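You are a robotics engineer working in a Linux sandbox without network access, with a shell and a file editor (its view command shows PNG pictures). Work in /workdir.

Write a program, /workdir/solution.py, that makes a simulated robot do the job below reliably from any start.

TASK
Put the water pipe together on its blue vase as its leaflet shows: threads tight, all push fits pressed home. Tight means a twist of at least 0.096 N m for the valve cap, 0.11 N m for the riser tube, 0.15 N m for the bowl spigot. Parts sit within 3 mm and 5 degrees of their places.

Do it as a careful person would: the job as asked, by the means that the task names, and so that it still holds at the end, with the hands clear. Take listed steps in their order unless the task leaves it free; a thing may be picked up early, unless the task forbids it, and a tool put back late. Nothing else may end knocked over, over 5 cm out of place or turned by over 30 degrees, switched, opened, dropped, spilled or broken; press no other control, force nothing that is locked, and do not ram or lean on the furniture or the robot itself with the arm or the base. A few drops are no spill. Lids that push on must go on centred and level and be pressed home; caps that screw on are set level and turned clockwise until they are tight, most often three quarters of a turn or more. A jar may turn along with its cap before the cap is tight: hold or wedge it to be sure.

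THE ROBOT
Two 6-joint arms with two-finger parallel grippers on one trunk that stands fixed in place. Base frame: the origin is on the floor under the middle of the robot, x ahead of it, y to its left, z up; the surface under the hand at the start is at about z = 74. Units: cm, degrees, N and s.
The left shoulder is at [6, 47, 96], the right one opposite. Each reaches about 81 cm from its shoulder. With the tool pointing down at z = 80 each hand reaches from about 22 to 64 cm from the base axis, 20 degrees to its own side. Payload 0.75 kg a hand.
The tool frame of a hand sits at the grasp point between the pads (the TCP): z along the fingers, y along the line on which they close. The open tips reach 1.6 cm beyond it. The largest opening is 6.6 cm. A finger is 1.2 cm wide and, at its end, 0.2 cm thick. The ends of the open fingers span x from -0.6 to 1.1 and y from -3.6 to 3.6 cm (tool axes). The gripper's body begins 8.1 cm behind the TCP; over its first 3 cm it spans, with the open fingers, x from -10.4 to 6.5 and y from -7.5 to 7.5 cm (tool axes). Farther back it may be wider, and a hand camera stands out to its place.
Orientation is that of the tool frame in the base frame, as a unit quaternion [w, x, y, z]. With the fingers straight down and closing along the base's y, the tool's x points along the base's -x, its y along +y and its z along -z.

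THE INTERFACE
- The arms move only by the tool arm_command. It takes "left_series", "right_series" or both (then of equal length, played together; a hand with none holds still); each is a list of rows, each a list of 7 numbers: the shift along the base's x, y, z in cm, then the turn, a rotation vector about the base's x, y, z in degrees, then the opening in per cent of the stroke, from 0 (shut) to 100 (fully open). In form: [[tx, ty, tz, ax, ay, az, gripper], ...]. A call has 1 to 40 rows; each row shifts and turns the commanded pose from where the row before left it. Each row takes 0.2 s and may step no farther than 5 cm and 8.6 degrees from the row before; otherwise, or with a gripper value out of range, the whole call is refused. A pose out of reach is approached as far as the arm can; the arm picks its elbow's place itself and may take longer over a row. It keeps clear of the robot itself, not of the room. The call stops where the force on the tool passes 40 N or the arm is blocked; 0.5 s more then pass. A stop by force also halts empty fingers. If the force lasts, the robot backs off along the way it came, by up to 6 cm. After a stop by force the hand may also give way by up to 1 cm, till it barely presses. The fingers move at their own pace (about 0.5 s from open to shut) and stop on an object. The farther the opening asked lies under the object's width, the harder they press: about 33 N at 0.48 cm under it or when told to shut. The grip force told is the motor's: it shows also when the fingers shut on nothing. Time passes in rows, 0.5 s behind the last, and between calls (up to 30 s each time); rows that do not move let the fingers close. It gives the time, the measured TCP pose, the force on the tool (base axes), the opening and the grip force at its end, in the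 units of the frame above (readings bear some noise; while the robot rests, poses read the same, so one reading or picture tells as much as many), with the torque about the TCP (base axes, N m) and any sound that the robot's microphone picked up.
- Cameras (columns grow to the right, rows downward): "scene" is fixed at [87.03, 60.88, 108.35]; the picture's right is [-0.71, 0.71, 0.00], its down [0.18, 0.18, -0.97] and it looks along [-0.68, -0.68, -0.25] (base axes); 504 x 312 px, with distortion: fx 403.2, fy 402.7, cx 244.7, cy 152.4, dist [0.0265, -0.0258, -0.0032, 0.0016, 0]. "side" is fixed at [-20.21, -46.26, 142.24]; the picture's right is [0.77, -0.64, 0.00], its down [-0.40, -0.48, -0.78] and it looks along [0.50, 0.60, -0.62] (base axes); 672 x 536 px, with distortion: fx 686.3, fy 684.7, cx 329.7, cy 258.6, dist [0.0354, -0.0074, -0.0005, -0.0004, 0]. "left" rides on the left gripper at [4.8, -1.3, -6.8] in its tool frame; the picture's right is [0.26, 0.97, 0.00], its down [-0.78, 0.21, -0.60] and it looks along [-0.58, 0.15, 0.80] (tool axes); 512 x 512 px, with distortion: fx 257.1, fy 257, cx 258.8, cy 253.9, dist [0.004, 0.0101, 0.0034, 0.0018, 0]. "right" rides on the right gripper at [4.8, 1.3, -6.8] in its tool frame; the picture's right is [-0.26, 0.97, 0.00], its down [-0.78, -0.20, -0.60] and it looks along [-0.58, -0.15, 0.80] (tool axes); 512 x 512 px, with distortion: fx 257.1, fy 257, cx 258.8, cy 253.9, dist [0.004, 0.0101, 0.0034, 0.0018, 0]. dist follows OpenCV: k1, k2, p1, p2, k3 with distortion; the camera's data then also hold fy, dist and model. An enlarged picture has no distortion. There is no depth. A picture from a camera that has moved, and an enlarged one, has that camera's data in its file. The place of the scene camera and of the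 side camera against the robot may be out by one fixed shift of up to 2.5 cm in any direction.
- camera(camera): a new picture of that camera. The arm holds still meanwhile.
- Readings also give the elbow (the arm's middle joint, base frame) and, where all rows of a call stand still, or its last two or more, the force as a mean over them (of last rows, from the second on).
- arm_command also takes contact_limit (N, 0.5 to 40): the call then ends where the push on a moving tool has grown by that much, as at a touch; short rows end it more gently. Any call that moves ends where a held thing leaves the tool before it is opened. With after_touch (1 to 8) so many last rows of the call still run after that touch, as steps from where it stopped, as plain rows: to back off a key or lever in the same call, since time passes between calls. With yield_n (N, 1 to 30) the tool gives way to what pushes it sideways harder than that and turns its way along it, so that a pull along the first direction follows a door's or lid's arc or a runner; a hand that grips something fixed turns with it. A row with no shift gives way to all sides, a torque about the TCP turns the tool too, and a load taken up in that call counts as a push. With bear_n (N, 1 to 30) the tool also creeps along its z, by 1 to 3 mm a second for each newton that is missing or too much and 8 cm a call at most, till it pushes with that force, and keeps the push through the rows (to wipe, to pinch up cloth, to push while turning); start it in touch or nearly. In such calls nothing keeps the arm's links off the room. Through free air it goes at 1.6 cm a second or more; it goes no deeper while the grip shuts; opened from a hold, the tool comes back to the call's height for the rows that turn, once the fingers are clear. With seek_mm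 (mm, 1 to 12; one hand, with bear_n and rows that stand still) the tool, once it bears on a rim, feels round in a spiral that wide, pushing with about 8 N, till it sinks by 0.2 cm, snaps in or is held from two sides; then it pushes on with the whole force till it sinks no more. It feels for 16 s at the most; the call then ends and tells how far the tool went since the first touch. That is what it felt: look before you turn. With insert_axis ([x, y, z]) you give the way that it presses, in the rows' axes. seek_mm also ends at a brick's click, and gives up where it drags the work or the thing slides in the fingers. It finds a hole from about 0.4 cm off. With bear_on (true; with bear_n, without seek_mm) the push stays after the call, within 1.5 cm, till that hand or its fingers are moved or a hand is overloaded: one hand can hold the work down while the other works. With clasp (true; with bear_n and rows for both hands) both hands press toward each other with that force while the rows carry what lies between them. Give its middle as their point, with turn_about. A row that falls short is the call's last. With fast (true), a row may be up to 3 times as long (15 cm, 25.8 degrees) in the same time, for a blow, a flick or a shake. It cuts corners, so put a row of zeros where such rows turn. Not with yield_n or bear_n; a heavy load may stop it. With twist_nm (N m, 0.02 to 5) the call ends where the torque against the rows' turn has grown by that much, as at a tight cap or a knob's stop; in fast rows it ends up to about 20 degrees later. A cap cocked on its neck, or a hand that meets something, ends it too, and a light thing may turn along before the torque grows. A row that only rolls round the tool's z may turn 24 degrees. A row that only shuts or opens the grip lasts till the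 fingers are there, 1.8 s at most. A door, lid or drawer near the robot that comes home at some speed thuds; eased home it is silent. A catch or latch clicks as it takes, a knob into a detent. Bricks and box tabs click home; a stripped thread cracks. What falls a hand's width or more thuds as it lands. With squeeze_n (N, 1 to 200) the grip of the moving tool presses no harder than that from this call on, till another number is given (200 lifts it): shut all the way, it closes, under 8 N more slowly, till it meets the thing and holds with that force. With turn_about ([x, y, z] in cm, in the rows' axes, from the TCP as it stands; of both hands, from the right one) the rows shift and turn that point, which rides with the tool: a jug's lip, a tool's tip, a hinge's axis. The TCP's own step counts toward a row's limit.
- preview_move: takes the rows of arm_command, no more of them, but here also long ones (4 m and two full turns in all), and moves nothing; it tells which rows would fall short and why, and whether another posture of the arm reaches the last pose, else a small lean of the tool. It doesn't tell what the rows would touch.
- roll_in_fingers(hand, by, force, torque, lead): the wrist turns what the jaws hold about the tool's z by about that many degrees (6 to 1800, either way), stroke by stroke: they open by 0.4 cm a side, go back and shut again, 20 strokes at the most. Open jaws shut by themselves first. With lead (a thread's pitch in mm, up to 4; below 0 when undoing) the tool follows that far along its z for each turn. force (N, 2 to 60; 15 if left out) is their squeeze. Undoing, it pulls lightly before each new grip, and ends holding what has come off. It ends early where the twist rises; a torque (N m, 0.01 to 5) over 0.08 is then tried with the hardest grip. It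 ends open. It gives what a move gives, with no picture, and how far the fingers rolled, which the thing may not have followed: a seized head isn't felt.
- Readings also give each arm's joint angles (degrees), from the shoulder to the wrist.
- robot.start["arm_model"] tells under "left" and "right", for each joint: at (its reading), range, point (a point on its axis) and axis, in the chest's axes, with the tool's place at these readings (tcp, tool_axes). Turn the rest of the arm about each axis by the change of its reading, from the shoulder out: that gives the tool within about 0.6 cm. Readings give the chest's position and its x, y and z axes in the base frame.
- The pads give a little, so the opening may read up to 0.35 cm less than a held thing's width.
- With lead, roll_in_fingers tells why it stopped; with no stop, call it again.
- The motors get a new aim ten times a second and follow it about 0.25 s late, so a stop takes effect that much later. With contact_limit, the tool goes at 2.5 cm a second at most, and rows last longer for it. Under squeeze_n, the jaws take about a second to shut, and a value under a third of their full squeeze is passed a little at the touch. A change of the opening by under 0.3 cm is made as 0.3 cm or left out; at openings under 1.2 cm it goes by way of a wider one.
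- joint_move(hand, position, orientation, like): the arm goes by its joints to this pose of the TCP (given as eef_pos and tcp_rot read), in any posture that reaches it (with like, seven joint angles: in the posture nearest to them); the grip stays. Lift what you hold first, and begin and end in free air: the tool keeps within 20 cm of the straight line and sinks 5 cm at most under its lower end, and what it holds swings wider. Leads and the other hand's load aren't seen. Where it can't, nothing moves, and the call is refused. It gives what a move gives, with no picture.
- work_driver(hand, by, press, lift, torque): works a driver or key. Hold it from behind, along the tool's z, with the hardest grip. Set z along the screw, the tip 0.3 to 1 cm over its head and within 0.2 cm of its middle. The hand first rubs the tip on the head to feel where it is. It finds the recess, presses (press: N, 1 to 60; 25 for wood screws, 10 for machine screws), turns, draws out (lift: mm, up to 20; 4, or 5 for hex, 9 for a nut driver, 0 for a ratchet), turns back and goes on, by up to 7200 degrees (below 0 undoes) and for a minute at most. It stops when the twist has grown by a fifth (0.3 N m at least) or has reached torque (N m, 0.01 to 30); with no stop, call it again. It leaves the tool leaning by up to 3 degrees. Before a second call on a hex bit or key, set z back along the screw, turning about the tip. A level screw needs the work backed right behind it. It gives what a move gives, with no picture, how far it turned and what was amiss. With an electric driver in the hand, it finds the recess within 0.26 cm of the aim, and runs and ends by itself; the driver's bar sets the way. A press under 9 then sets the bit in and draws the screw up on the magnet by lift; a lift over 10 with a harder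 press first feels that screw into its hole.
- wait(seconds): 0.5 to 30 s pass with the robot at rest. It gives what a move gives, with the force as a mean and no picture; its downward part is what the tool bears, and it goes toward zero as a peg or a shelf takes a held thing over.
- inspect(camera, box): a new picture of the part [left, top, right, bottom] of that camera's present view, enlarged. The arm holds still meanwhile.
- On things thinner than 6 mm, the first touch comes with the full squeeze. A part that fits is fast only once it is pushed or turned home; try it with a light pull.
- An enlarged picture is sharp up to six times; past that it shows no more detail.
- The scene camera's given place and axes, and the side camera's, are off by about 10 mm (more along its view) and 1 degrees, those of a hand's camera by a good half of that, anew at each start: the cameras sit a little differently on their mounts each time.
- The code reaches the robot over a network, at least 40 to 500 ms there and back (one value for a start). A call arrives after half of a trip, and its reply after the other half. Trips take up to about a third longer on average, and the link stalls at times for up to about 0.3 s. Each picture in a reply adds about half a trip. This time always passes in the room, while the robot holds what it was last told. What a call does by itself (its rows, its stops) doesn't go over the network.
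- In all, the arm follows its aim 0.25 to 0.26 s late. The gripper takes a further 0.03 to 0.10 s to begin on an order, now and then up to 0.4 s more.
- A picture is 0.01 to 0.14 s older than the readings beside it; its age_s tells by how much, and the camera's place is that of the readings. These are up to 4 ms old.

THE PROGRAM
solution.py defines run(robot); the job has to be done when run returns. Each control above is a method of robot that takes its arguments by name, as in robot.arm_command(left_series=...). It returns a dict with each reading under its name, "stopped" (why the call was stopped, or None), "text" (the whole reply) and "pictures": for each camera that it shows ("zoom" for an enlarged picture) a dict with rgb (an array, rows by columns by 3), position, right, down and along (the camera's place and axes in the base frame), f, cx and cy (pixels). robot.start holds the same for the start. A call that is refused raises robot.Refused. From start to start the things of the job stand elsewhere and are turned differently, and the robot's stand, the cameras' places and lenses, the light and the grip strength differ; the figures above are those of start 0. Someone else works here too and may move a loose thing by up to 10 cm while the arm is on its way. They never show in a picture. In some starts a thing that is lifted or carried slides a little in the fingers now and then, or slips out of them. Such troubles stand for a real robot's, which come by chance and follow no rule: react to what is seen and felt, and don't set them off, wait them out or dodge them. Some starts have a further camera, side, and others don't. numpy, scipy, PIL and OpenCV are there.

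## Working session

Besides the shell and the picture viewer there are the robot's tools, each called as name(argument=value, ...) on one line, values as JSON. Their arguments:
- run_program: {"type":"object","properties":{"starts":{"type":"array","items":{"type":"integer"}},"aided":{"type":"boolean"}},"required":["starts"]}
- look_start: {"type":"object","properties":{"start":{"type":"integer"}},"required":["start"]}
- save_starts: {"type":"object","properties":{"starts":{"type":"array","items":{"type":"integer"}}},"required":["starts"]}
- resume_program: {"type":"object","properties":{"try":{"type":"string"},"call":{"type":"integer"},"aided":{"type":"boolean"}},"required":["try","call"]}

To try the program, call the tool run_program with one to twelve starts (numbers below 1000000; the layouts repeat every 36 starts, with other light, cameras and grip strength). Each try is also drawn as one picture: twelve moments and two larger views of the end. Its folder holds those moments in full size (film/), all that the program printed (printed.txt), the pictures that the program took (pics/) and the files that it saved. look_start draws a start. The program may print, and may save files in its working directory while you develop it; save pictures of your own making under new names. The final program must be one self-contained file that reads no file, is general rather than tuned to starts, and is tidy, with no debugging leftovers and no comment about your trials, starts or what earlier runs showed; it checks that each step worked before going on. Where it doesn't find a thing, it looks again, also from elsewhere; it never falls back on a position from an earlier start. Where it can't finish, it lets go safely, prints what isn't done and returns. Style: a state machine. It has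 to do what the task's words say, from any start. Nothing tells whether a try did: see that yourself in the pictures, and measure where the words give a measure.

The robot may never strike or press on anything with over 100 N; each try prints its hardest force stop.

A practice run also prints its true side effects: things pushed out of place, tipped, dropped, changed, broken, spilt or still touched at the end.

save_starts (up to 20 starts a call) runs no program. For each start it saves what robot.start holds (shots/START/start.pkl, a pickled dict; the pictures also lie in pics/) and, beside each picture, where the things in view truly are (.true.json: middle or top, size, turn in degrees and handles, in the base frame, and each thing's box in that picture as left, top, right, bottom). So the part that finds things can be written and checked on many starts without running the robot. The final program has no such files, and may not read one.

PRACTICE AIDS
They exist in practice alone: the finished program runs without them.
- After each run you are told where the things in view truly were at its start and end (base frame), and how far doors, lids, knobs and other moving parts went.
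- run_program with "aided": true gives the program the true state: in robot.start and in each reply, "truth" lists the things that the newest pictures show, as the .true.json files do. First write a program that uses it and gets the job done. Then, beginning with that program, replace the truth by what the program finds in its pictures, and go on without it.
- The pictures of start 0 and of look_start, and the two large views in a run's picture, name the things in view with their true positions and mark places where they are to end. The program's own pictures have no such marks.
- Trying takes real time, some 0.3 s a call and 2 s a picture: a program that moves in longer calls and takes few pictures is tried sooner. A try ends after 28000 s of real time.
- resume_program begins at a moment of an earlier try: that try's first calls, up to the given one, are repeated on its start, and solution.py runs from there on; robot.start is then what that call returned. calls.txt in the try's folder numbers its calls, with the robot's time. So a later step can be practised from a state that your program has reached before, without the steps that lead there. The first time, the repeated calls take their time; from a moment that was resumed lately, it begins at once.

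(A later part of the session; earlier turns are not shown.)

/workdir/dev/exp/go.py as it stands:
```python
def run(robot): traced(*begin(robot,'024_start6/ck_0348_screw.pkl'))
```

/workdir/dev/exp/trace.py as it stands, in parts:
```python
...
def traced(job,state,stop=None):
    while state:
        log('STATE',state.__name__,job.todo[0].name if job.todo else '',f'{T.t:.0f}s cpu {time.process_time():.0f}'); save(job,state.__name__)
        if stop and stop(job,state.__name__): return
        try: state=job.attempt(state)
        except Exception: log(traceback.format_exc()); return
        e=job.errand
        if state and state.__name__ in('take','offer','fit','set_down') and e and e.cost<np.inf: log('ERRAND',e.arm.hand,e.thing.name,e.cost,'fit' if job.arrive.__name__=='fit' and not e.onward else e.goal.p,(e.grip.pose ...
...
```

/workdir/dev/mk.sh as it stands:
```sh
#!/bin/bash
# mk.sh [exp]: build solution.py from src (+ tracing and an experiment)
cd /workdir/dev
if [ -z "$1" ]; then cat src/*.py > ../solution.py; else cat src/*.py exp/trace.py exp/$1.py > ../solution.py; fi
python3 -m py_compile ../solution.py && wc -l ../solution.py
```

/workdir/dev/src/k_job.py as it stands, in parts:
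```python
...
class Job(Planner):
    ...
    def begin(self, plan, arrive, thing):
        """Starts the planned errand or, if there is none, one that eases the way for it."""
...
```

```bash
cd /workdir/dev; cat src/g_sight.py; sed -n 1,161p src/e_belief.py
```

```text
# ---------------------------------------------------------------- learning from pictures

WORK_SPACE = np.array([[17.0, -54.0], [82.0, 54.0]])
LONG = ("hub", "riser", "hose spigot")
SURE = 0.28
SYMMETRY = {"hub": 180, "rack": 360, "block": 90}


def resting(name, pose):
    """The pose nearest to this one in which a thing rests on the table."""
    middle = pose @ SHAPES[name].middle
    rest = min(rests(name), key=lambda rest: abs(angle(rest.axis, EZ) - angle(pose.axis, EZ)))
    axis = rot(EZ * (heading(pose.axis) - heading(rest.axis))) @ rest.axis
    return pose.turned(swing(pose.axis, axis), middle).shifted(EZ * (rest @ SHAPES[name].middle - middle))


class Shot:
    """A picture from a hand's camera, to be used before that arm moves on."""

    def __init__(self, world, arm, box=None):
        self.world, self.arm, self.camera = world, arm, arm.tool.camera
        self.view = arm.picture(box)

    def blockers(self, *unless):
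        inward = self.camera.pose.inv
        return [(shape, inward @ pose) for shape, pose in self.world.solids() if shape not in unless]

    def slopes(self, frame, shape):
        point = frame.pose @ shape.middle
        return twice(self.camera.pose.R.T) @ (frame.slopes(point) - self.camera.slopes(point))

    def match(self, frame, shape, slack=variances([0.06, 0.06, 0.15], 1.0)):
        slopes = self.slopes(frame, shape)
        doubt = 2 * slopes @ self.world.belief.doubt @ slopes.T + slack
        return find(self.view, shape, self.camera.pose.inv @ frame.pose, self.blockers(shape), doubt)

    def tint(self, fit, name):
        """The share of a fitted thing that has the right colour."""
        points = fit.pose @ fit.shape.facing(fit.pose.inv.p)
        points = points[self.view.holds(self.view.project(points)) & ~hidden(points, fit.blockers)]
        if len(points) < 3:
            return 0.0
        return painted(sample(self.view.colour, self.view.project(points)[None]), PAINT[name]).mean()

    def below(self, uv, height):
        """The point at this height that a pixel shows."""
        camera = self.camera.pose
        ray = self.view.ray(uv) @ camera.R.T
        return camera.p + ray * (height - camera.p[2]) / np.minimum(ray[..., 2:], -0.05)

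    def beside(self, solids):
        """The pixels that look at the work space and show none of these placed shapes."""
        w, h = self.view.size
        spots = self.below(np.stack(np.meshgrid(np.arange(2, w, 4), np.arange(2, h, 4)), -1), TABLE + 2)
        mask = ((spots[..., :2] > WORK_SPACE[0]) & (spots[..., :2] < WORK_SPACE[1])).all(-1)
        mask = cv2.resize(mask.astype(np.uint8), (w, h))
        for shape, pose in solids:
            for solid in shape.solids:
                points = pose @ solid.corners
                if (points[:, 2] > 0.8).sum() > 2:
                    points[:, 2] = np.maximum(points[:, 2], 0.8)
                    corners = cv2.convexHull(self.view.project(points).astype(np.int32))
                    cv2.fillConvexPoly(mask, corners, 0)
                    cv2.polylines(mask, [corners], True, 0, 9)
        return mask > 0

    def patches(self, paint, radius, mask):
        """The pixels at the middles of patches of about this colour and size."""
        colour = self.view.colour
        here = painted(colour, paint) & mask
        if paint == "steel":
            shine = np.log(colour[..., 2] + 0.3)
            streaked = cv2.dilate(abs(shine - cv2.GaussianBlur(shine, (0, 0), 3)), np.ones((5, 5), np.uint8)) > 0.07
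            here = streaked & (cv2.erode(here.astype(np.uint8), np.ones((7, 7), np.uint8)) > 0)
        if paint == "white":
            here &= colour[..., 2] > 1.2
        here = pooled(here.astype(np.float32), 4)
        size = 0.2 * radius * self.view.f / (self.camera.pose.p[2] - TABLE)
        strength = cv2.GaussianBlur(here, (0, 0), 0.6 * size) - cv2.GaussianBlur(here, (0, 0), 1.8 * size)
        found = []
        while strength.max() > 0.07 and len(found) < 5:
            v, u = np.unravel_index(strength.argmax(), strength.shape)
            found.append(np.array([4 * u + 2, 4 * v + 2]))
            cv2.circle(strength, (int(u), int(v)), int(1.3 * size) + 2, 0, -1)
        return found

    def guesses(self, name, uv, reach, fallen):
        """How well each way of resting near this pixel suits the picture, as (score, name, pose in the room)."""
        shape, camera, found = SHAPES[name], self.camera.pose, []
        blockers = self.blockers(shape)
        for rest in rests(name)[:None if fallen else 2 if name in LONG else 1]:
            spot = self.below(uv, (rest @ shape.middle)[2]) * [1, 1, 0]
            upright = abs(rest.axis[2]) > 0.99
            for yaw in range(0, SYMMETRY.get(name, 1) if upright else 360, 15 if shape.radius > 3.5 else 30):
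                pose = camera.inv @ Pose(rot(EZ * yaw), spot) @ rest
                if yaw == 0:
                    near = [blocker for blocker in blockers if in_line(shape, pose, *blocker)]
                score, pose = search(self.view, shape, pose, reach, near)[0]
                found.append((score, name, camera @ pose))
        return sorted(found, key=first, reverse=True)

    def sheet(self):
        """The pose of the leaflet, as a sheet brighter than all round it, and how many cm of its border agree."""
        shine = cv2.dilate(self.view.tone.min(2), np.ones((3, 3), np.uint8))
        paper = cv2.dilate(painted(self.view.colour, "paper").astype(np.uint8), np.ones((5, 5), np.uint8))
        rays = self.view.ray(np.stack(np.meshgrid(*map(np.arange, self.view.size // 8)), -1).reshape(-1, 2) * 8 + 4)
        free = ~hidden(20 * rays, self.blockers()[:4]).reshape(self.view.size[::-1] // 8)
        foot, top = SHAPES["leaflet"].corners[[0, 4]] * [1, 0, 1]
        up, long = unit(top - foot), norm(top - foot)
        border = [(foot + y * EY + s * long * up, up * (2 * s - 1)) for y in range(-18, 19, 4) for s in (0, 1)]
        border += [(foot + 21 * s * EY + h * up, s * EY) for h in range(3, 30, 4) for s in (1, -1)]
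        points = np.array([[point - 0.6 * out, point + 0.9 * out] for point, out in border])
        spots = np.stack(np.meshgrid(np.arange(58, 88, 0.8), np.arange(-32, 18, 1.0), [TABLE]), -1).reshape(-1, 3)
        found = []
        for yaw in range(-14, 15, 2):
            uv = self.view.project(self.camera.pose.inv @ (points @ rot(EZ * yaw).T + spots[:, None, None]))
            u, v = np.moveaxis(np.clip(uv, 0, self.view.size - 1).astype(int), -1, 0)
            agree = np.clip((shine[v, u] @ [1, -1]) / 10, 0, 1) * paper[v, u][..., 0] - 0.5
            length = 8 * (agree * (self.view.holds(uv) & free[v // 8, u // 8]).all(-1)).sum(1)
            found.append((length.max(), Pose(rot(EZ * yaw), spots[length.argmax()])))
        return max(found, key=first)

    def absorb(self, frame, fit, limit=35.0):
        """Corrects the belief by a fit, unless the two are too much at odds."""
        middle = fit.pose @ fit.shape.middle
        flaw = variances(0.015, 200 if fit.shape is SHAPES["ball"] else min(1.0, 2.0 / fit.shape.radius))
        flaw[:3, :3] += np.outer(middle, middle) * (0.012 / min(fit.shape.radius, 4.0)) ** 2
        for coarseness in (30.0, 1.0):
            slopes = fit.root @ self.slopes(frame, fit.shape)
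            miss = -fit.misfit(self.camera.pose.inv @ frame.pose)
            noise = coarseness * (1 + (0.52 / fit.score) ** 7) * (np.eye(6) + fit.root @ flaw @ fit.root.T)
            if coarseness > 1:
                fit.surprise = self.world.belief.surprise(slopes, miss, noise / 15)
                if fit.surprise > limit:
                    return False
            self.world.belief.learn(slopes, miss, noise)
        return True


class Chart:
    """What the pictures have shown of the table top, in squares of 1 cm."""

    def __init__(self):
        x, y = np.meshgrid(*(np.arange(low, high + 1) for low, high in WORK_SPACE.T), indexing="ij")
        self.spots = np.stack([x, y, np.full(x.shape, TABLE)], -1)
        self.seen, self.bare, self.searched = np.zeros((3, *x.shape))

    def add(self, shot):
        points = shot.camera.pose.inv @ self.spots
        uv = shot.view.project(points)
        seen = shot.view.holds(uv) & (sample(shot.beside(shot.blockers()).astype(np.float32), uv) > 0.5)
        seen = seen * np.clip((60 - norm(points, axis=-1)) / 20, 0, 1)
        self.seen += seen
        self.searched += seen
        self.bare += seen * (sample(shot.view.colour, uv)[..., 1] < 0.22)

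    def wipe(self, spot, radius):
        stale = (norm((self.spots - spot)[..., :2], axis=-1) < radius) & (self.bare < 0.1 * self.seen)
        self.seen[stale] = 0

    def away(self, squares):
        """For each square, the distance to the nearest of these."""
        return ndimage.distance_transform_edt(~squares) if squares.any() else np.full(squares.shape, 99.0)

    def clutter(self):
        """Squares on which something other than the table or a known thing was seen."""
        return ndimage.binary_opening((self.seen > 0.3) & (self.bare < 0.1 * self.seen), np.ones((2, 2)))

    def read(self, values, points):
        return ndimage.map_coordinates(values, np.moveaxis(points[..., :2] - WORK_SPACE[0], -1, 0), order=1, mode="nearest")


class World:
    def __init__(self, robot):
        self.belief, self.chart = Belief(), Chart()
        self.arms = [Arm(robot, self.belief, hand) for hand in HANDS]
        self.arms[0].other, self.arms[1].other = self.arms[::-1]
        self.things = {name: Thing(self.belief, name) for name in SHAPES}

    def known(self):
        return [thing for thing in self.things.values() if thing.known]

    def solids(self):
        hands = [(shape, arm.tool.pose) for arm in self.arms for shape in fingers(round(arm.width, 2))]
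        return hands + [(thing.shape, thing.pose) for thing in self.known()]

    def pin(self, thing, pose, shift, turn, limit=20.0):
        """Learns that a thing has a pose, along those of the room's axes for which the deviation is small."""
        slopes, noise = thing.slopes(thing.middle), variances(shift, turn)
        miss = difference(pose, thing.pose, thing.pivot)
        if self.belief.surprise(slopes, miss, noise) < limit:
            self.belief.learn(slopes, miss, noise)

    def settle(self, thing, slack=1.0):
        """Learns that a thing rests on the table, if it seems to."""
        pose = resting(thing.name, thing.pose)
        upright = abs(pose.axis[2]) > 0.99
        rack = self.things["rack"]
        if thing.name != "ball" and (upright or rack.known and norm(rack.middle - thing.middle) > 13):
            self.pin(thing, pose, slack * np.array([9, 9, 0.03 if upright else 0.08]),
                     slack * np.array([0.2, 0.2, 90]) if upright else 90, limit=14.0)

    def relax(self):
        """Lets newer pictures count for more than older ones."""
        for arm in self.arms:
            arm.tool.relax(0.004)
        for thing in self.known():
            if not thing.parent:
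                thing.loosen(variances(0.05, 0.4))

    def doubt_between(self, frame, other, point):
        slopes = frame.slopes(point) - other.slopes(point)
        return slopes @ self.belief.doubt @ slopes.T

    def check(self, shot, thing, mover=None):
        """Looks for a thing where it should be: the fit if it is there, None if it is out of sight, else False.

        The mover is the frame that takes the blame if the thing shows clearly better a little way off.
        """
        fit = shot.match(thing, thing.shape)
        if fit.share < (0.15 if fit.score > 0.65 else 0.3) and fit.outline.length < 10:
            return None
        if mover and fit.score < 0.62:
            moved = shot.match(thing, thing.shape, variances(0.5, 6.0))
            if moved.score > max(fit.score + 0.12, 0.5) and moved.share > max(0.8 * fit.share, 0.3):
                fit = moved
                mover.jostle()
        if fit.score < 0.36 or shot.tint(fit, thing.name) < 0.25 or not shot.absorb(thing, fit):
            return False if fit.share > 0.6 else None
        sight = unit(shot.camera.pose.p - thing.middle)
        if all(angle(sight, other) > 15 for other in thing.sightings):
            thing.sightings.append(sight)
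            thing.trust += fit.score - 0.3
        return fit

    def review(self, shot):
        """Checks the known things in a picture, and forgets those that are missed more often than seen."""
        for thing in sorted(self.known(), key=lambda thing: -thing.shape.radius):
            if thing.name in PAINT and shot.view.holds(shot.view.project(shot.camera.pose.inv @ thing.middle)):
                if self.check(shot, thing) is False and not thing.parent:
                    thing.trust = min(thing.trust - 0.25, SURE)

    def scan(self, shot, paints, fallen):
        """Looks in a picture for the missing things of these colours."""
        for paint in paints:
            for name in PAINTS[paint][3]:
                if self.things[name].trust > SURE or name == "block" and not self.things["rack"].known:
                    continue
                mask = shot.beside(shot.blockers(*[SHAPES["rack"], SHAPES["block"]] * (paint in ("red", "steel") or fallen)))
                radius = min(SHAPES[name].radius, 5.0)
                leads = [shot.guesses(name, uv, 1.0 + 0.6 * radius, fallen)[0] for uv in shot.patches(paint, radius, mask)]
                for score, _, pose in sorted(leads, key=first, reverse=True)[:2]:
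                    if score > (0.27 if name in LONG else 0.33) and self.things[name].trust <= SURE:
                        self.identify(shot.arm, name, pose, fallen)

    def identify(self, arm, name, pose, fallen):
        """Takes a close picture of what may be a missing thing, and weighs it against the others of its colour."""
        spot = pose @ SHAPES[name].middle
        shot = Shot(self, arm, arm.box_round(spot, SHAPES[name].radius + 1.2))
        camera = shot.camera.pose
        uv, fits = shot.view.project(camera.inv @ spot), []
        doubt = twice(camera.R.T) @ variances([0.5, 0.5, 0.9], 5.0) @ twice(camera.R)
        for rival in PAINTS[PAINT[name]][3]:
            shape = SHAPES[rival]
            if self.things[rival].trust > SURE and norm(self.things[rival].middle - spot) > shape.radius:
                continue
            guesses = shot.guesses(rival, uv, 1.0 + abs(shape.radius - SHAPES[name].radius), fallen or shape.radius < 2.5)
            for score, _, guess in guesses[:2]:
                for spin in (0, 180) if rival == "hub" else (0,):
                    if score > max(0.26, guesses[0][0] - 0.08):
                        fit = find(shot.view, shape, camera.inv @ guess @ Pose(rot(EZ * spin)), shot.blockers(shape), doubt)
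                        if fit.share > 0.6 and fit.weakest() > 0.15 and shot.tint(fit, rival) > 0.3:
                            fits.append(((fit.score - 0.25) * fit.outline.length ** 0.4, rival, fit))
        if fits:
            _, name, fit = max(fits, key=first)
            if fit.score > 0.44 and fit.score - 0.3 > self.things[name].trust:
                self.admit(shot, self.things[name], fit)

    def admit(self, shot, thing, fit):
        pose = shot.camera.pose @ fit.pose
        if thing.name == "ball" or thing.name == "bead" and pose.axis[2] < 0:
            pose = pose.turned(swing(pose.axis, EZ if thing.name == "ball" else -pose.axis), pose @ thing.pivot)
        thing.put(spun_like(pose, thing.pose) if thing.shape.round else pose, variances(4.0, 12.0))
        thing.trust, thing.sightings = fit.score - 0.3, [unit(shot.camera.pose.p - thing.middle)]
        shot.absorb(thing, fit)
        if thing.trust > SURE:
            self.settle(thing, 8.0)
        else:
            thing.loosen(variances(0.4, 4.0))
        self.chart.wipe(thing.middle, thing.shape.radius + 0.6 * thing.shape.height)

    def seek_leaflet(self, arm):
        length, pose = Shot(self, arm).sheet()
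        leaflet = self.things["leaflet"]
        if (length - 25) / 70 > leaflet.trust:
            leaflet.put(pose, variances(1.0, 2.0))
            leaflet.trust = (length - 25) / 70


# ---------------------------------------------------------------- where things are believed to be

def variances(shift, turn):
    return np.diag(np.r_[np.broadcast_to(shift, 3), np.broadcast_to(turn, 3)] ** 2.0)


def twice(R):
    return np.kron(np.eye(2), R)


class Belief:
    """The joint uncertainty of the arms' errors and of every thing's pose: an extended Kalman filter."""

    def __init__(self):
        self.doubt, self.members = np.zeros((0, 0)), []

    def enrol(self, member, doubt):
        index = slice(len(self.doubt), len(self.doubt) + len(doubt))
        self.doubt = np.pad(self.doubt, (0, len(doubt)))
        self.members.append(member)
        self.loosen(index, doubt)
        return index

    def loosen(self, index, doubt, keep=1.0):
        self.doubt[index] *= keep
        self.doubt[:, index] *= keep
        self.doubt[index, index] += doubt

    def surprise(self, slopes, miss, noise):
        return float(miss @ np.linalg.solve(slopes @ self.doubt @ slopes.T + noise, miss))

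    def learn(self, slopes, miss, noise):
        link = slopes @ self.doubt
        gain = np.linalg.solve(link @ slopes.T + noise, link).T
        self.doubt -= gain @ link
        self.doubt = (self.doubt + self.doubt.T) / 2
        change = gain @ miss
        for member in self.members:
            member.correct(change[member.index])


class Frame:
    """An uncertain pose that rides on a parent frame, or on the room."""

    def __init__(self, belief, parent, local, doubt, pivot=np.zeros(3)):
        self.belief, self.parent, self.local, self.pivot = belief, parent, local, pivot
        self.index = belief.enrol(self, doubt)

    @property
    def pose(self):
        return self.parent.pose @ self.local if self.parent else self.local

    def correct(self, change):
        self.local = nudged(self.local, change, self.pivot)

    def slopes(self, point):
        """How a point on this frame shifts, and how the frame turns, with each unknown."""
        slopes = self.parent.slopes(point) if self.parent else np.zeros((6, len(self.belief.doubt)))
        axes = self.parent.pose.R if self.parent else np.eye(3)
        own = twice(axes)
        own[:3, 3:] = np.radians(cross(axes.T, point - self.pose @ self.pivot)).T
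        slopes[:, self.index] += own
        return slopes

    def put(self, pose, doubt, parent=None):
        self.parent, self.local = parent, parent.pose.inv @ pose if parent else pose
        self.loosen(doubt, keep=0.0)

    def loosen(self, doubt, keep=1.0):
        self.belief.loosen(self.index, doubt, keep)


class Thing(Frame):
    def __init__(self, belief, name):
        self.name, self.shape = name, SHAPES[name]
        self.trust, self.sightings = 0.0, []
        super().__init__(belief, None, Pose(), variances(5, 20), self.shape.middle)

    @property
    def known(self):
        return bool(self.trust > 0 and self.base.trust > 0)

    @property
    def middle(self):
        return self.pose @ self.pivot

    @property
    def base(self):
        return self.parent.base if isinstance(self.parent, Thing) else self

    def jostle(self, share=1.0):
        """Allows for a shift of the thing: on the table or in its seat, or sliding and pivoting between fingers."""
        if isinstance(self.parent, Tool):
            self.loosen_about(PINCH, share ** 2 * variances([0.25, 0.08, 0.25], [7, 8, 4]))
        elif self.name == "vase":
            self.loosen(share ** 2 * variances([0.4, 0.4, 0.04], [0.3, 0.3, 5.0]))
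        else:
            self.loosen(share ** 2 * variances(0.4, 5.0))

    def loosen_about(self, point, doubt):
        lever = np.eye(6)
        lever[:3, 3:] = np.radians(cross(np.eye(3), self.local @ self.pivot - point)).T
        self.loosen(lever @ doubt @ lever.T)


class Tool:
    """The frame of an arm's fingers as it truly lies, from the motors' angles and the errors learnt so far.

    The errors are the base's place and, for each joint, a zero offset, a sag per N m and a play that
    changes with posture.
    """

    OFFSET = np.array([1.2, 1.2, 1.2, 2.5, 2.5, 2.5])
    SAG = np.array([0.0, 0.12, 0.25, 0.6, 0.6, 0.0])
    PLAY = np.array([0.05, 0.05, 0.06, 0.12, 0.12, 0.15])

    def __init__(self, belief, model, motors, mount):
        self.belief, self.model, self.mount = belief, model, mount
        self.base = Frame(belief, None, Pose(), variances([1.0, 1.0, 0.4], [0.5, 0.5, 0.05]), model.shoulder)
        self.errors = np.zeros((3, 6))
        self.index = belief.enrol(self, np.diag(np.r_[self.OFFSET, self.SAG, self.PLAY] ** 2))
        self.camera = Frame(belief, self, mount, variances(0.45, 0.4))
        self.motors = motors
        self.follow(motors)

    def follow(self, motors):
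        keep = math.exp(-norm((motors - self.motors) * [1, 1, 1, 0.5, 0.5, 0.2]) / 25)
        self.motors, self.load = motors, self.model.weights(motors)
        self.shake(keep)

    def relax(self, share):
        self.belief.loosen(self.index, share * np.diag(np.r_[self.OFFSET, self.SAG, np.zeros(6)] ** 2))

    def shake(self, keep):
        self.errors[2] *= keep
        self.belief.loosen(slice(self.index.stop - 6, self.index.stop), np.diag(self.PLAY ** 2 * (1 - keep ** 2)), keep)
        self.correct(np.zeros(18))

    def correct(self, change):
        self.errors += change.reshape(3, 6)
        self.q = self.motors + self.errors[0] + self.errors[1] * self.load + self.errors[2]
        self.pose = self.base.local @ self.model.forward(self.q)

    def motors_for(self, q):
        return q - self.errors[0] - self.errors[1] * self.model.weights(q - self.errors[0]) - self.errors[2]

    def jacobian(self, q, point):
        return twice(self.base.local.R) @ self.model.jacobian(q, self.base.local.inv @ point)

    def slopes(self, point):
        slopes, joints = self.base.slopes(point), self.jacobian(self.q, point)
        slopes[:, self.index] = np.hstack([joints, joints * self.load, joints])
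        return slopes

    def solve(self, R, p, near=None):
        return self.model.inverse(self.base.local.R.T @ R, self.base.local.inv @ p, near)

    def at(self, q):
        return self.base.local @ self.model.forward(q)
```

```bash
cd /workdir/dev; cat > from.sh <<'E'
#!/bin/bash
# from.sh [run/ck_file [state]]: traced job from a checkpoint (or from the start)
cd /workdir/dev
if [ -z "$1" ]; then A=None; else A="'$1'"; fi
if [ -z "$2" ]; then echo "def run(robot): traced(*begin(robot,$A))" > exp/go.py
else echo "def run(robot): j,_=begin(robot,$A); traced(j,j.$2)" > exp/go.py; fi; ./mk.sh go
E
./from.sh 024_start6/ck_0348_screw.pkl steady
```

```text
2429 ../solution.py
```

resume_program(try="024_start6", call=348, aided=true)

```text
start 6: the program ran to its end; ended at 1093 s after 374 calls; force stops 1, the hardest at 40 N; side effects: none; picture: runs/030_start6/film.png
truly, at the start (base frame, cm): water pipe vase middle [40.8, -13.7, 79.2], turned -88.0 degrees; valve ball middle [38.5, 5.5, 76.8], turned -90.0 degrees; brass collar middle [57.4, -13.8, 75.3], turned 17.0 degrees; green stem bead middle [35.8, -40.1, 75.5], turned -179.0 degrees; coal dish middle [53.2, -31.2, 74.8], turned 87.0 degrees; coal lid middle [39.1, -26.6, 75.6], turned -111.0 degrees; large white seal middle [48.1, -2.7, 75.2], turned 95.0 degrees; water pipe hub middle [50.0, 9.4, 76.6], turned 72.0 degrees; valve cap middle [55.7, -4.0, 75.0], turned -15.0 degrees; small black seal middle [53.1, 19.0, 74.9], turned -11.0 degrees; hose spigot middle [24.7, -38.2, 74.9], turned -95.0 degrees; riser tube middle [22.6, -17.3, 75.0], turned 115.0 degrees; bowl spigot middle [27.5, 15.9, 75.4], turned -9.0 degrees; orange bowl seal middle [42.4, -35.4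, 75.0], turned -72.0 degrees; clay pipe head middle [26.9, -29.3, 76.6], turned -14.0 degrees; oak cap rail middle [40.5, 24.9, 75.3], turned 0.0 degrees
truly, at the end (base frame, cm): water pipe vase middle [35.6, -16.4, 79.2], turned -111.0 degrees; brass collar middle [57.4, -13.8, 75.3], turned 17.0 degrees; green stem bead middle [35.8, -40.1, 75.5], turned -179.0 degrees; coal dish middle [53.2, -31.2, 74.8], turned 87.0 degrees; coal lid middle [39.1, -26.6, 75.6], turned -111.0 degrees; large white seal middle [35.6, -16.4, 84.2], turned 6.0 degrees; water pipe hub middle [35.6, -16.4, 83.0], turned 27.0 degrees; valve cap middle [31.9, -18.2, 88.6], turned -62.0 degrees; small black seal middle [39.2, -14.5, 88.9], turned -108.0 degrees; hose spigot middle [24.7, -38.2, 74.9], turned -95.0 degrees; riser tube middle [22.6, -17.3, 75.0], turned 115.0 degrees; bowl spigot middle [27.5, 15.9, 75.4], turned -9.0 degrees; orange bowl seal middle [42.4, -35.4, 75.0], turned -72.0 degrees; clay pipe head middle [26.9, -29.3, 76.6], turned -14.0 degrees; dome stud middle [27.9, 39.2, 76.8], turned -90.0 degrees; dome stud middle [23.1, 43.0, 76.8], turned -90.0 degrees
```

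```bash
cd /workdir/dev; ./lg 030 | grep "STATE\|PRINT\|CONFIRM\|ERRAND\|HOLD\|twist\|heard\|STOP\|Error" | cut -c1-170 | head -120
```

```text
348 STATE steady valve cap 0s cpu 1
348 HOLD 4.88 [4.11 0. 11.55] [-0.5 -0.86 -0.1]
355 STATE screw valve cap 537s cpu 7
360 r 40 {'twist_nm': 0.14400000000000002} [38.28 -16.74 89.89] F [3.3 2.5 4.4] w 2.47 33.2 
361 r 7 {'twist_nm': 0.14400000000000002} [38. -16.74 89.86] F [2.1 2.3 2.7] w 2.47 33.2 
361 twist [-0.13 0.06 0.08] [44.79 20.4 93.69 -3.39 64.19 158.21]
370 r 40 {'twist_nm': 0.14400000000000002} [37.99 -16.32 89.94] F [1.2 0.5 1.] w 2.47 33.1 STOP 13: the torque grew by the amount asked 
370 twist [0.06 0.05 -0.13] [45.21 20.88 92.76 -3.47 64.77 -105.1]
377 r 21 {'twist_nm': 0.14400000000000002} [37.97 -16.48 89.86] F [-1.3 -1.8 -0.3] w 2.47 33.2 
377 twist [-0.07 -0.14 0.12] [45.07 20.59 93.38 -3.4 64.18 -141.69]
384 r 40 {'twist_nm': 0.14400000000000002} [38.29 -16.63 89.69] F [1.6 2.4 2.3] w 2.47 32.7 
385 r 8 {'twist_nm': 0.14400000000000002} [37.8 -16.51 89.58] F [1.7 2.2 -0.7] w 2.45 33.6 
385 twist [-0.15 -0.07 0.18] [44.87 21. 93.31 -2.6 64.51 157.11]
394 r 40 {'twist_nm': 0.14400000000000002} [37.66 -16.34 89.74] F [1.2 1.2 1.5] w 2.47 33.0 STOP 4: the torque grew by the amount asked 
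394 twist [-0.1 0.05 -0.22] [45.3 20.38 93.99 -3. 63.6 -166.1]
400 r 20 {'twist_nm': 0.14400000000000002} [37.76 -16.23 89.67] F [-2.4 -4.3 5.6] w 2.47 32.5 
400 twist [0.05 -0.04 0.26] [45.5 20.79 93.49 -3.49 63.9 -141.79]
407 r 40 {'twist_nm': 0.14400000000000002} [37.55 -16.22 89.56] F [0. 0.8 1.5] w 0.0 25.8 STOP 23: the held thing left the tool 
407 twist [0.1 -0.03 -0.06] [45.58 21.41 92.67 -3.11 65.47 -12.59]
410 PRINT In 'screw': the valve cap did not come tight.
410 STATE recover valve cap 677s cpu 16
412 STATE choose valve cap 680s cpu 16
412 ERRAND right valve cap 2.71 fit [0. 1.4] tilts 0.41 0.53
412 STATE take valve cap 680s cpu 17
413 l 24 [50.7 -2.26 89.06] F [-1.3 6.7 2.3] w 2.2 33.2 STOP 7: the force on the tool passed its limit at 40 N (the readings are from after the stop) {'stops so far': '1 
413 PRINT In 'take': the left arm was stopped: STOP 7: the force on the tool passed its limit at 40 N (the readings are from after the stop).
413 STATE recover valve cap 684s cpu 17
413 STATE choose valve cap 684s cpu 17
413 ERRAND right valve cap 2.71 fit [0. 1.4] tilts 0.41 0.53
413 STATE take valve cap 684s cpu 18
417 PRINT In 'take': the valve cap was not seen where it should be.
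417 STATE recover valve cap 693s cpu 19
419 STATE choose valve cap 696s cpu 19
423 ERRAND right valve cap 4.17 fit [0. 1.4] tilts 0.8 0.46
423 STATE take valve cap 701s cpu 21
432 STATE carry valve cap 715s cpu 21
432 ERRAND right valve cap 2.32 fit [-0. 1.5] tilts 1.72 18.34
432 STATE fit valve cap 715s cpu 21
440 PRINT In 'fit': the vase was not seen where it should be.
440 STATE recover valve cap 729s cpu 24
441 r 5 [38.22 -15.38 95.34] F [-1.1 -0.3 -0.1] w 0.0 19.0 STOP 5: the held thing left the tool {'stops so far': '1 the hardest at 40 N'}
441 PRINT In 'recover': the valve cap slipped out of the right hand.
441 STATE recover valve cap 733s cpu 24
441 STATE choose valve cap 733s cpu 24
535 PRINT In 'choose': the valve cap was not found.
535 STATE recover valve cap 845s cpu 64
535 STATE choose valve cap 845s cpu 64
598 PRINT In 'choose': the valve cap was not found.
598 STATE recover valve cap 927s cpu 87
598 STATE choose valve cap 927s cpu 87
663 PRINT In 'choose': the valve cap was not found.
663 STATE recover valve cap 1006s cpu 110
663 STATE choose valve cap 1006s cpu 110
720 PRINT In 'choose': the valve cap was not found.
720 STATE finish valve cap 1085s cpu 130
722 PRINT Not done: valve cap hose spigot riser collar bead dish bowl spigot orange seal head lid
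```

```bash
cd /workdir/dev; W=200 ./lg 030 | sed -n '1,/412 STATE take/p' | cut -c1-200
```

```text
348 STATE steady valve cap 0s cpu 1
348 HOLD 4.88 [4.11 0. 11.55] [-0.5 -0.86 -0.1]
349 l 21 [41.86 -4.68 89.12] F [-4.3 3.7 3.6] w 3.76 0.0 
350 l hub ok 0.56 0.54 5 [40.73 -13.7 82.97] t0.6 loc [0.08 -0.06 -6.01] TRUE [40.7 -13.7 83.0] t0
351 l 6 [42.39 -7.66 88.81] F [-4.5 5.9 2.3] w 3.76 0.0 miss [-1.5 -0.4 -1.]
352 l hub ok 0.56 0.52 1 [40.72 -13.65 82.97] t0.6 loc [0.08 -0.06 -6.01] TRUE [40.7 -13.7 83.0] t0
353 l 3 [43.09 -8.98 88.74] F [-3.3 5.4 2.3] w 3.76 0.0 miss [0.3 0.5 0.]
354 l 2 [43.2 -9.67 88.7] F [-3.9 4.9 3.2] w 3.76 0.0 miss [-0.5 -0.7 0.2]
355 l 1 [43.35 -9.62 88.72] F [-2.5 6.6 2.8] w 2.25 33.3 
355 STATE screw valve cap 537s cpu 7
356 r 26 [37.85 -16.65 93.83] F [-3.9 -4. -1.] w 4.07 0.0 
357 r valve cap ok 0.75 1.0 1 [38.08 -16.77 88.92] t0.3 loc [-4.11 0.01 11.03] TRUE [38.1 -16.9 88.9] t0
358 r 6 [37.94 -16.62 90.15] F [-0.5 1.2 2.3] w 3.46 0.1 miss [0. 0.2 1.7]
359 r 1 [37.87 -16.68 90.01] F [0.8 0.9 4.9] w 2.47 33.3 
360 r 40 {'twist_nm': 0.14400000000000002} [38.28 -16.74 89.89] F [3.3 2.5 4.4] w 2.47 33.2 
361 r 7 {'twist_nm': 0.14400000000000002} [38. -16.74 89.86] F [2.1 2.3 2.7] w 2.47 33.2 
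361 twist [-0.13 0.06 0.08] [44.79 20.4 93.69 -3.39 64.19 158.21]
362 r 1 [38.03 -16.72 89.81] F [2.8 2.1 0.3] w 3.46 0.1 
363 r hub ok 0.56 0.44 0 [40.79 -13.55 82.97] t0.6 loc [0.08 -0.06 -6.01] TRUE [40.8 -13.7 83.0] t0
363 r valve cap ok 0.64 1.0 2 [38.13 -16.68 88.85] t0.4 loc [-4.08 0.05 10.97] TRUE [38.1 -16.9 88.8] t0
364 r 40 [37.82 -16.46 90.09] F [-0.7 0.6 -2.4] w 3.46 0.0 
365 r 5 [37.87 -16.48 90.36] F [-1.2 -1.2 -1.] w 3.46 0.1 
366 r 4 [38.15 -16.85 89.41] F [-0.4 1.4 1.6] w 3.46 0.1 miss [1.5 -2.2 -4.8]
367 r 4 [38.11 -16.92 89.54] F [1.1 0.1 -4.] w 3.46 0.1 miss [1.2 -2.9 -3.6]
368 r 2 [38.01 -16.52 89.93] F [0.9 0.3 -4.1] w 3.46 0.1 miss [0.2 0.9 0.5]
369 r 1 [38.02 -16.52 89.96] F [1.8 0. -0.6] w 2.47 32.8 
370 r 40 {'twist_nm': 0.14400000000000002} [37.99 -16.32 89.94] F [1.2 0.5 1.] w 2.47 33.1 STOP 13: the torque grew by the amount asked 
370 twist [0.06 0.05 -0.13] [45.21 20.88 92.76 -3.47 64.77 -105.1]
371 r 1 [38.02 -16.31 89.95] F [1.6 1.9 1.2] w 3.46 0.0 
372 r hub ok 0.54 0.47 1 [40.88 -13.58 82.96] t0.6 loc [0.08 -0.06 -6.01] TRUE [40.8 -13.8 83.0] t0
372 r valve cap ok 0.67 1.0 1 [38.15 -16.71 88.81] t0.3 loc [-4.1 0.02 10.93] TRUE [38.1 -16.9 88.8] t0
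373 r 11 [38. -16.75 89.53] F [1.5 2. -1.5] w 3.46 0.2 
374 r 3 [38.1 -16.65 89.83] F [0.2 0. -3.1] w 3.46 0.0 miss [1.3 -0.6 -0.1]
375 r 3 [38.05 -16.6 89.89] F [2.3 1.1 -1.8] w 3.46 0.1 miss [0.6 -0.1 0.2]
376 r 1 [38. -16.55 89.89] F [5.6 4.3 -0.2] w 2.47 32.6 
377 r 21 {'twist_nm': 0.14400000000000002} [37.97 -16.48 89.86] F [-1.3 -1.8 -0.3] w 2.47 33.2 
377 twist [-0.07 -0.14 0.12] [45.07 20.59 93.38 -3.4 64.18 -141.69]
378 r 1 [37.92 -16.47 89.86] F [-2.1 -0.8 0.5] w 3.47 0.1 
379 r hub ok 0.55 0.57 1 [40.87 -13.55 82.96] t0.6 loc [0.08 -0.06 -6.01] TRUE [40.8 -13.8 83.0] t0
379 r valve cap ok 0.68 1.0 0 [38.17 -16.71 88.82] t0.5 loc [-4.1 0.01 10.95] TRUE [38.1 -16.9 88.7] t0
380 r 6 [37.85 -16.68 89.85] F [1.3 0.6 -1.] w 3.47 0.0 
381 r 3 [37.92 -16.6 89.63] F [-4.7 -4.2 -0.1] w 3.47 0.1 miss [-0.7 -0.2 -2.1]
382 r 2 [37.97 -16.58 89.82] F [-4. -2.2 -1.2] w 3.47 0.0 miss [-0.2 -0. -0.2]
383 r 1 [37.98 -16.58 89.82] F [-1.1 0. 0.] w 2.47 32.8 
384 r 40 {'twist_nm': 0.14400000000000002} [38.29 -16.63 89.69] F [1.6 2.4 2.3] w 2.47 32.7 
385 r 8 {'twist_nm': 0.14400000000000002} [37.8 -16.51 89.58] F [1.7 2.2 -0.7] w 2.45 33.6 
385 twist [-0.15 -0.07 0.18] [44.87 21. 93.31 -2.6 64.51 157.11]
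386 r 1 [37.83 -16.51 89.55] F [1.8 1.3 -1.2] w 3.44 0.0 
387 r hub ok 0.53 0.44 2 [40.73 -13.49 82.96] t0.6 loc [0.08 -0.06 -6.01] TRUE [40.7 -13.7 83.0] t0
387 r valve cap ok 0.63 1.0 8 [37.91 -16.49 88.69] t0.3 loc [-4.08 0.09 10.82] TRUE [37.9 -16.7 88.6] t0
388 r 40 [37.92 -16.68 89.81] F [0.5 1.2 -2.4] w 3.46 1.0 
389 r 4 [37.97 -16.66 89.83] F [2.2 1.8 -1.4] w 3.44 0.2 
390 r 2 [37.97 -16.61 89.83] F [3.4 2.5 0.] w 3.44 0.1 miss [1.6 -1.7 0.9]
391 r 2 [37.81 -16.29 89.76] F [2.6 2.7 -0.2] w 3.44 0.1 miss [0.2 1.5 0.2]
392 r 3 [37.77 -16.32 89.73] F [3.6 3.5 -0.5] w 3.44 0.1 miss [-0.2 1.2 -0.1]
393 r 1 [37.74 -16.34 89.74] F [5.2 4.7 1.2] w 2.47 33.3 
394 r 40 {'twist_nm': 0.14400000000000002} [37.66 -16.34 89.74] F [1.2 1.2 1.5] w 2.47 33.0 STOP 4: the torque grew by the amount asked 
394 twist [-0.1 0.05 -0.22] [45.3 20.38 93.99 -3. 63.6 -166.1]
395 r 1 [37.67 -16.33 89.74] F [1. 2.1 0.4] w 3.46 0.0 
396 r hub ok 0.57 0.55 12 [40.76 -13.54 82.97] t0.5 loc [0.07 -0.06 -6.01] TRUE [40.7 -13.7 83.0] t0
396 r valve cap ok 0.67 1.0 0 [37.85 -16.49 88.69] t0.6 loc [-4.08 0.06 10.81] TRUE [37.8 -16.7 88.6] t0
397 r 3 [37.82 -16.51 89.85] F [-0.9 -1.1 -1.2] w 3.46 0.1 
398 r 3 [37.8 -16.38 89.84] F [-0.3 -2.3 1.8] w 3.46 0.1 miss [0.7 0. 1.1]
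399 r 1 [37.75 -16.33 89.83] F [-1.2 -1.5 4.4] w 2.47 32.9 
400 r 20 {'twist_nm': 0.14400000000000002} [37.76 -16.23 89.67] F [-2.4 -4.3 5.6] w 2.47 32.5 
400 twist [0.05 -0.04 0.26] [45.5 20.79 93.49 -3.49 63.9 -141.79]
401 r 1 [37.69 -16.26 89.29] F [-0.8 -1. 2.3] w 3.46 0.0 
402 r hub ok 0.55 0.57 2 [40.72 -13.46 82.96] t0.5 loc [0.07 -0.06 -6.01] TRUE [40.7 -13.7 83.0] t0
402 r valve cap ok 0.63 1.0 2 [37.83 -16.47 88.65] t0.7 loc [-4.1 0.03 10.78] TRUE [37.8 -16.7 88.6] t0
403 r 6 [37.5 -16.55 89.21] F [4.2 5. -2.] w 3.46 0.0 
404 r 3 [37.53 -16.25 89.6] F [0.3 1.9 -3.6] w 3.46 0.0 miss [-1.6 1.2 -1.]
405 r 2 [37.7 -16.38 89.69] F [0.8 1.9 -3.2] w 3.46 0.1 miss [0.1 -0.1 0.3]
406 r 1 [37.66 -16.39 89.71] F [-0.8 0. -1.] w 2.47 33.1 
407 r 40 {'twist_nm': 0.14400000000000002} [37.55 -16.22 89.56] F [0. 0.8 1.5] w 0.0 25.8 STOP 23: the held thing left the tool 
407 twist [0.1 -0.03 -0.06] [45.58 21.41 92.67 -3.11 65.47 -12.59]
408 r 1 [37.56 -16.23 89.56] F [-0.5 0.7 0.4] w 3.49 0.1 
409 r hub None 0.16 0.54 -1 [40.72 -13.49 82.96] t0.5 loc [0.07 -0.06 -6.01] TRUE [41.5 -12.4 83.0] t0
409 MOVED valve cap 0.2
409 r valve cap ok 0.66 0.89 16 [38.13 -14.79 88.73] t0.4 loc [-2.9 0.84 10.85] TRUE [38.2 -14.8 88.6] t0
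410 r 22 [39.25 -16.68 90.07] F [12.4 4.6 -0.9] w 3.44 0.0 
410 PRINT In 'screw': the valve cap did not come tight.
410 STATE recover valve cap 677s cpu 16
411 r 1 [39.29 -16.85 90.11] F [8.3 1.9 -2.2] w 4.18 0.0 
412 r 8 [36.62 -16.33 93.24] F [-0.3 -0.4 -3.] w 4.25 0.1 miss [-13.9 4.4 -5.7]
412 STATE choose valve cap 680s cpu 16
412 ERRAND right valve cap 2.71 fit [0. 1.4] tilts 0.41 0.53
412 STATE take valve cap 680s cpu 17
```

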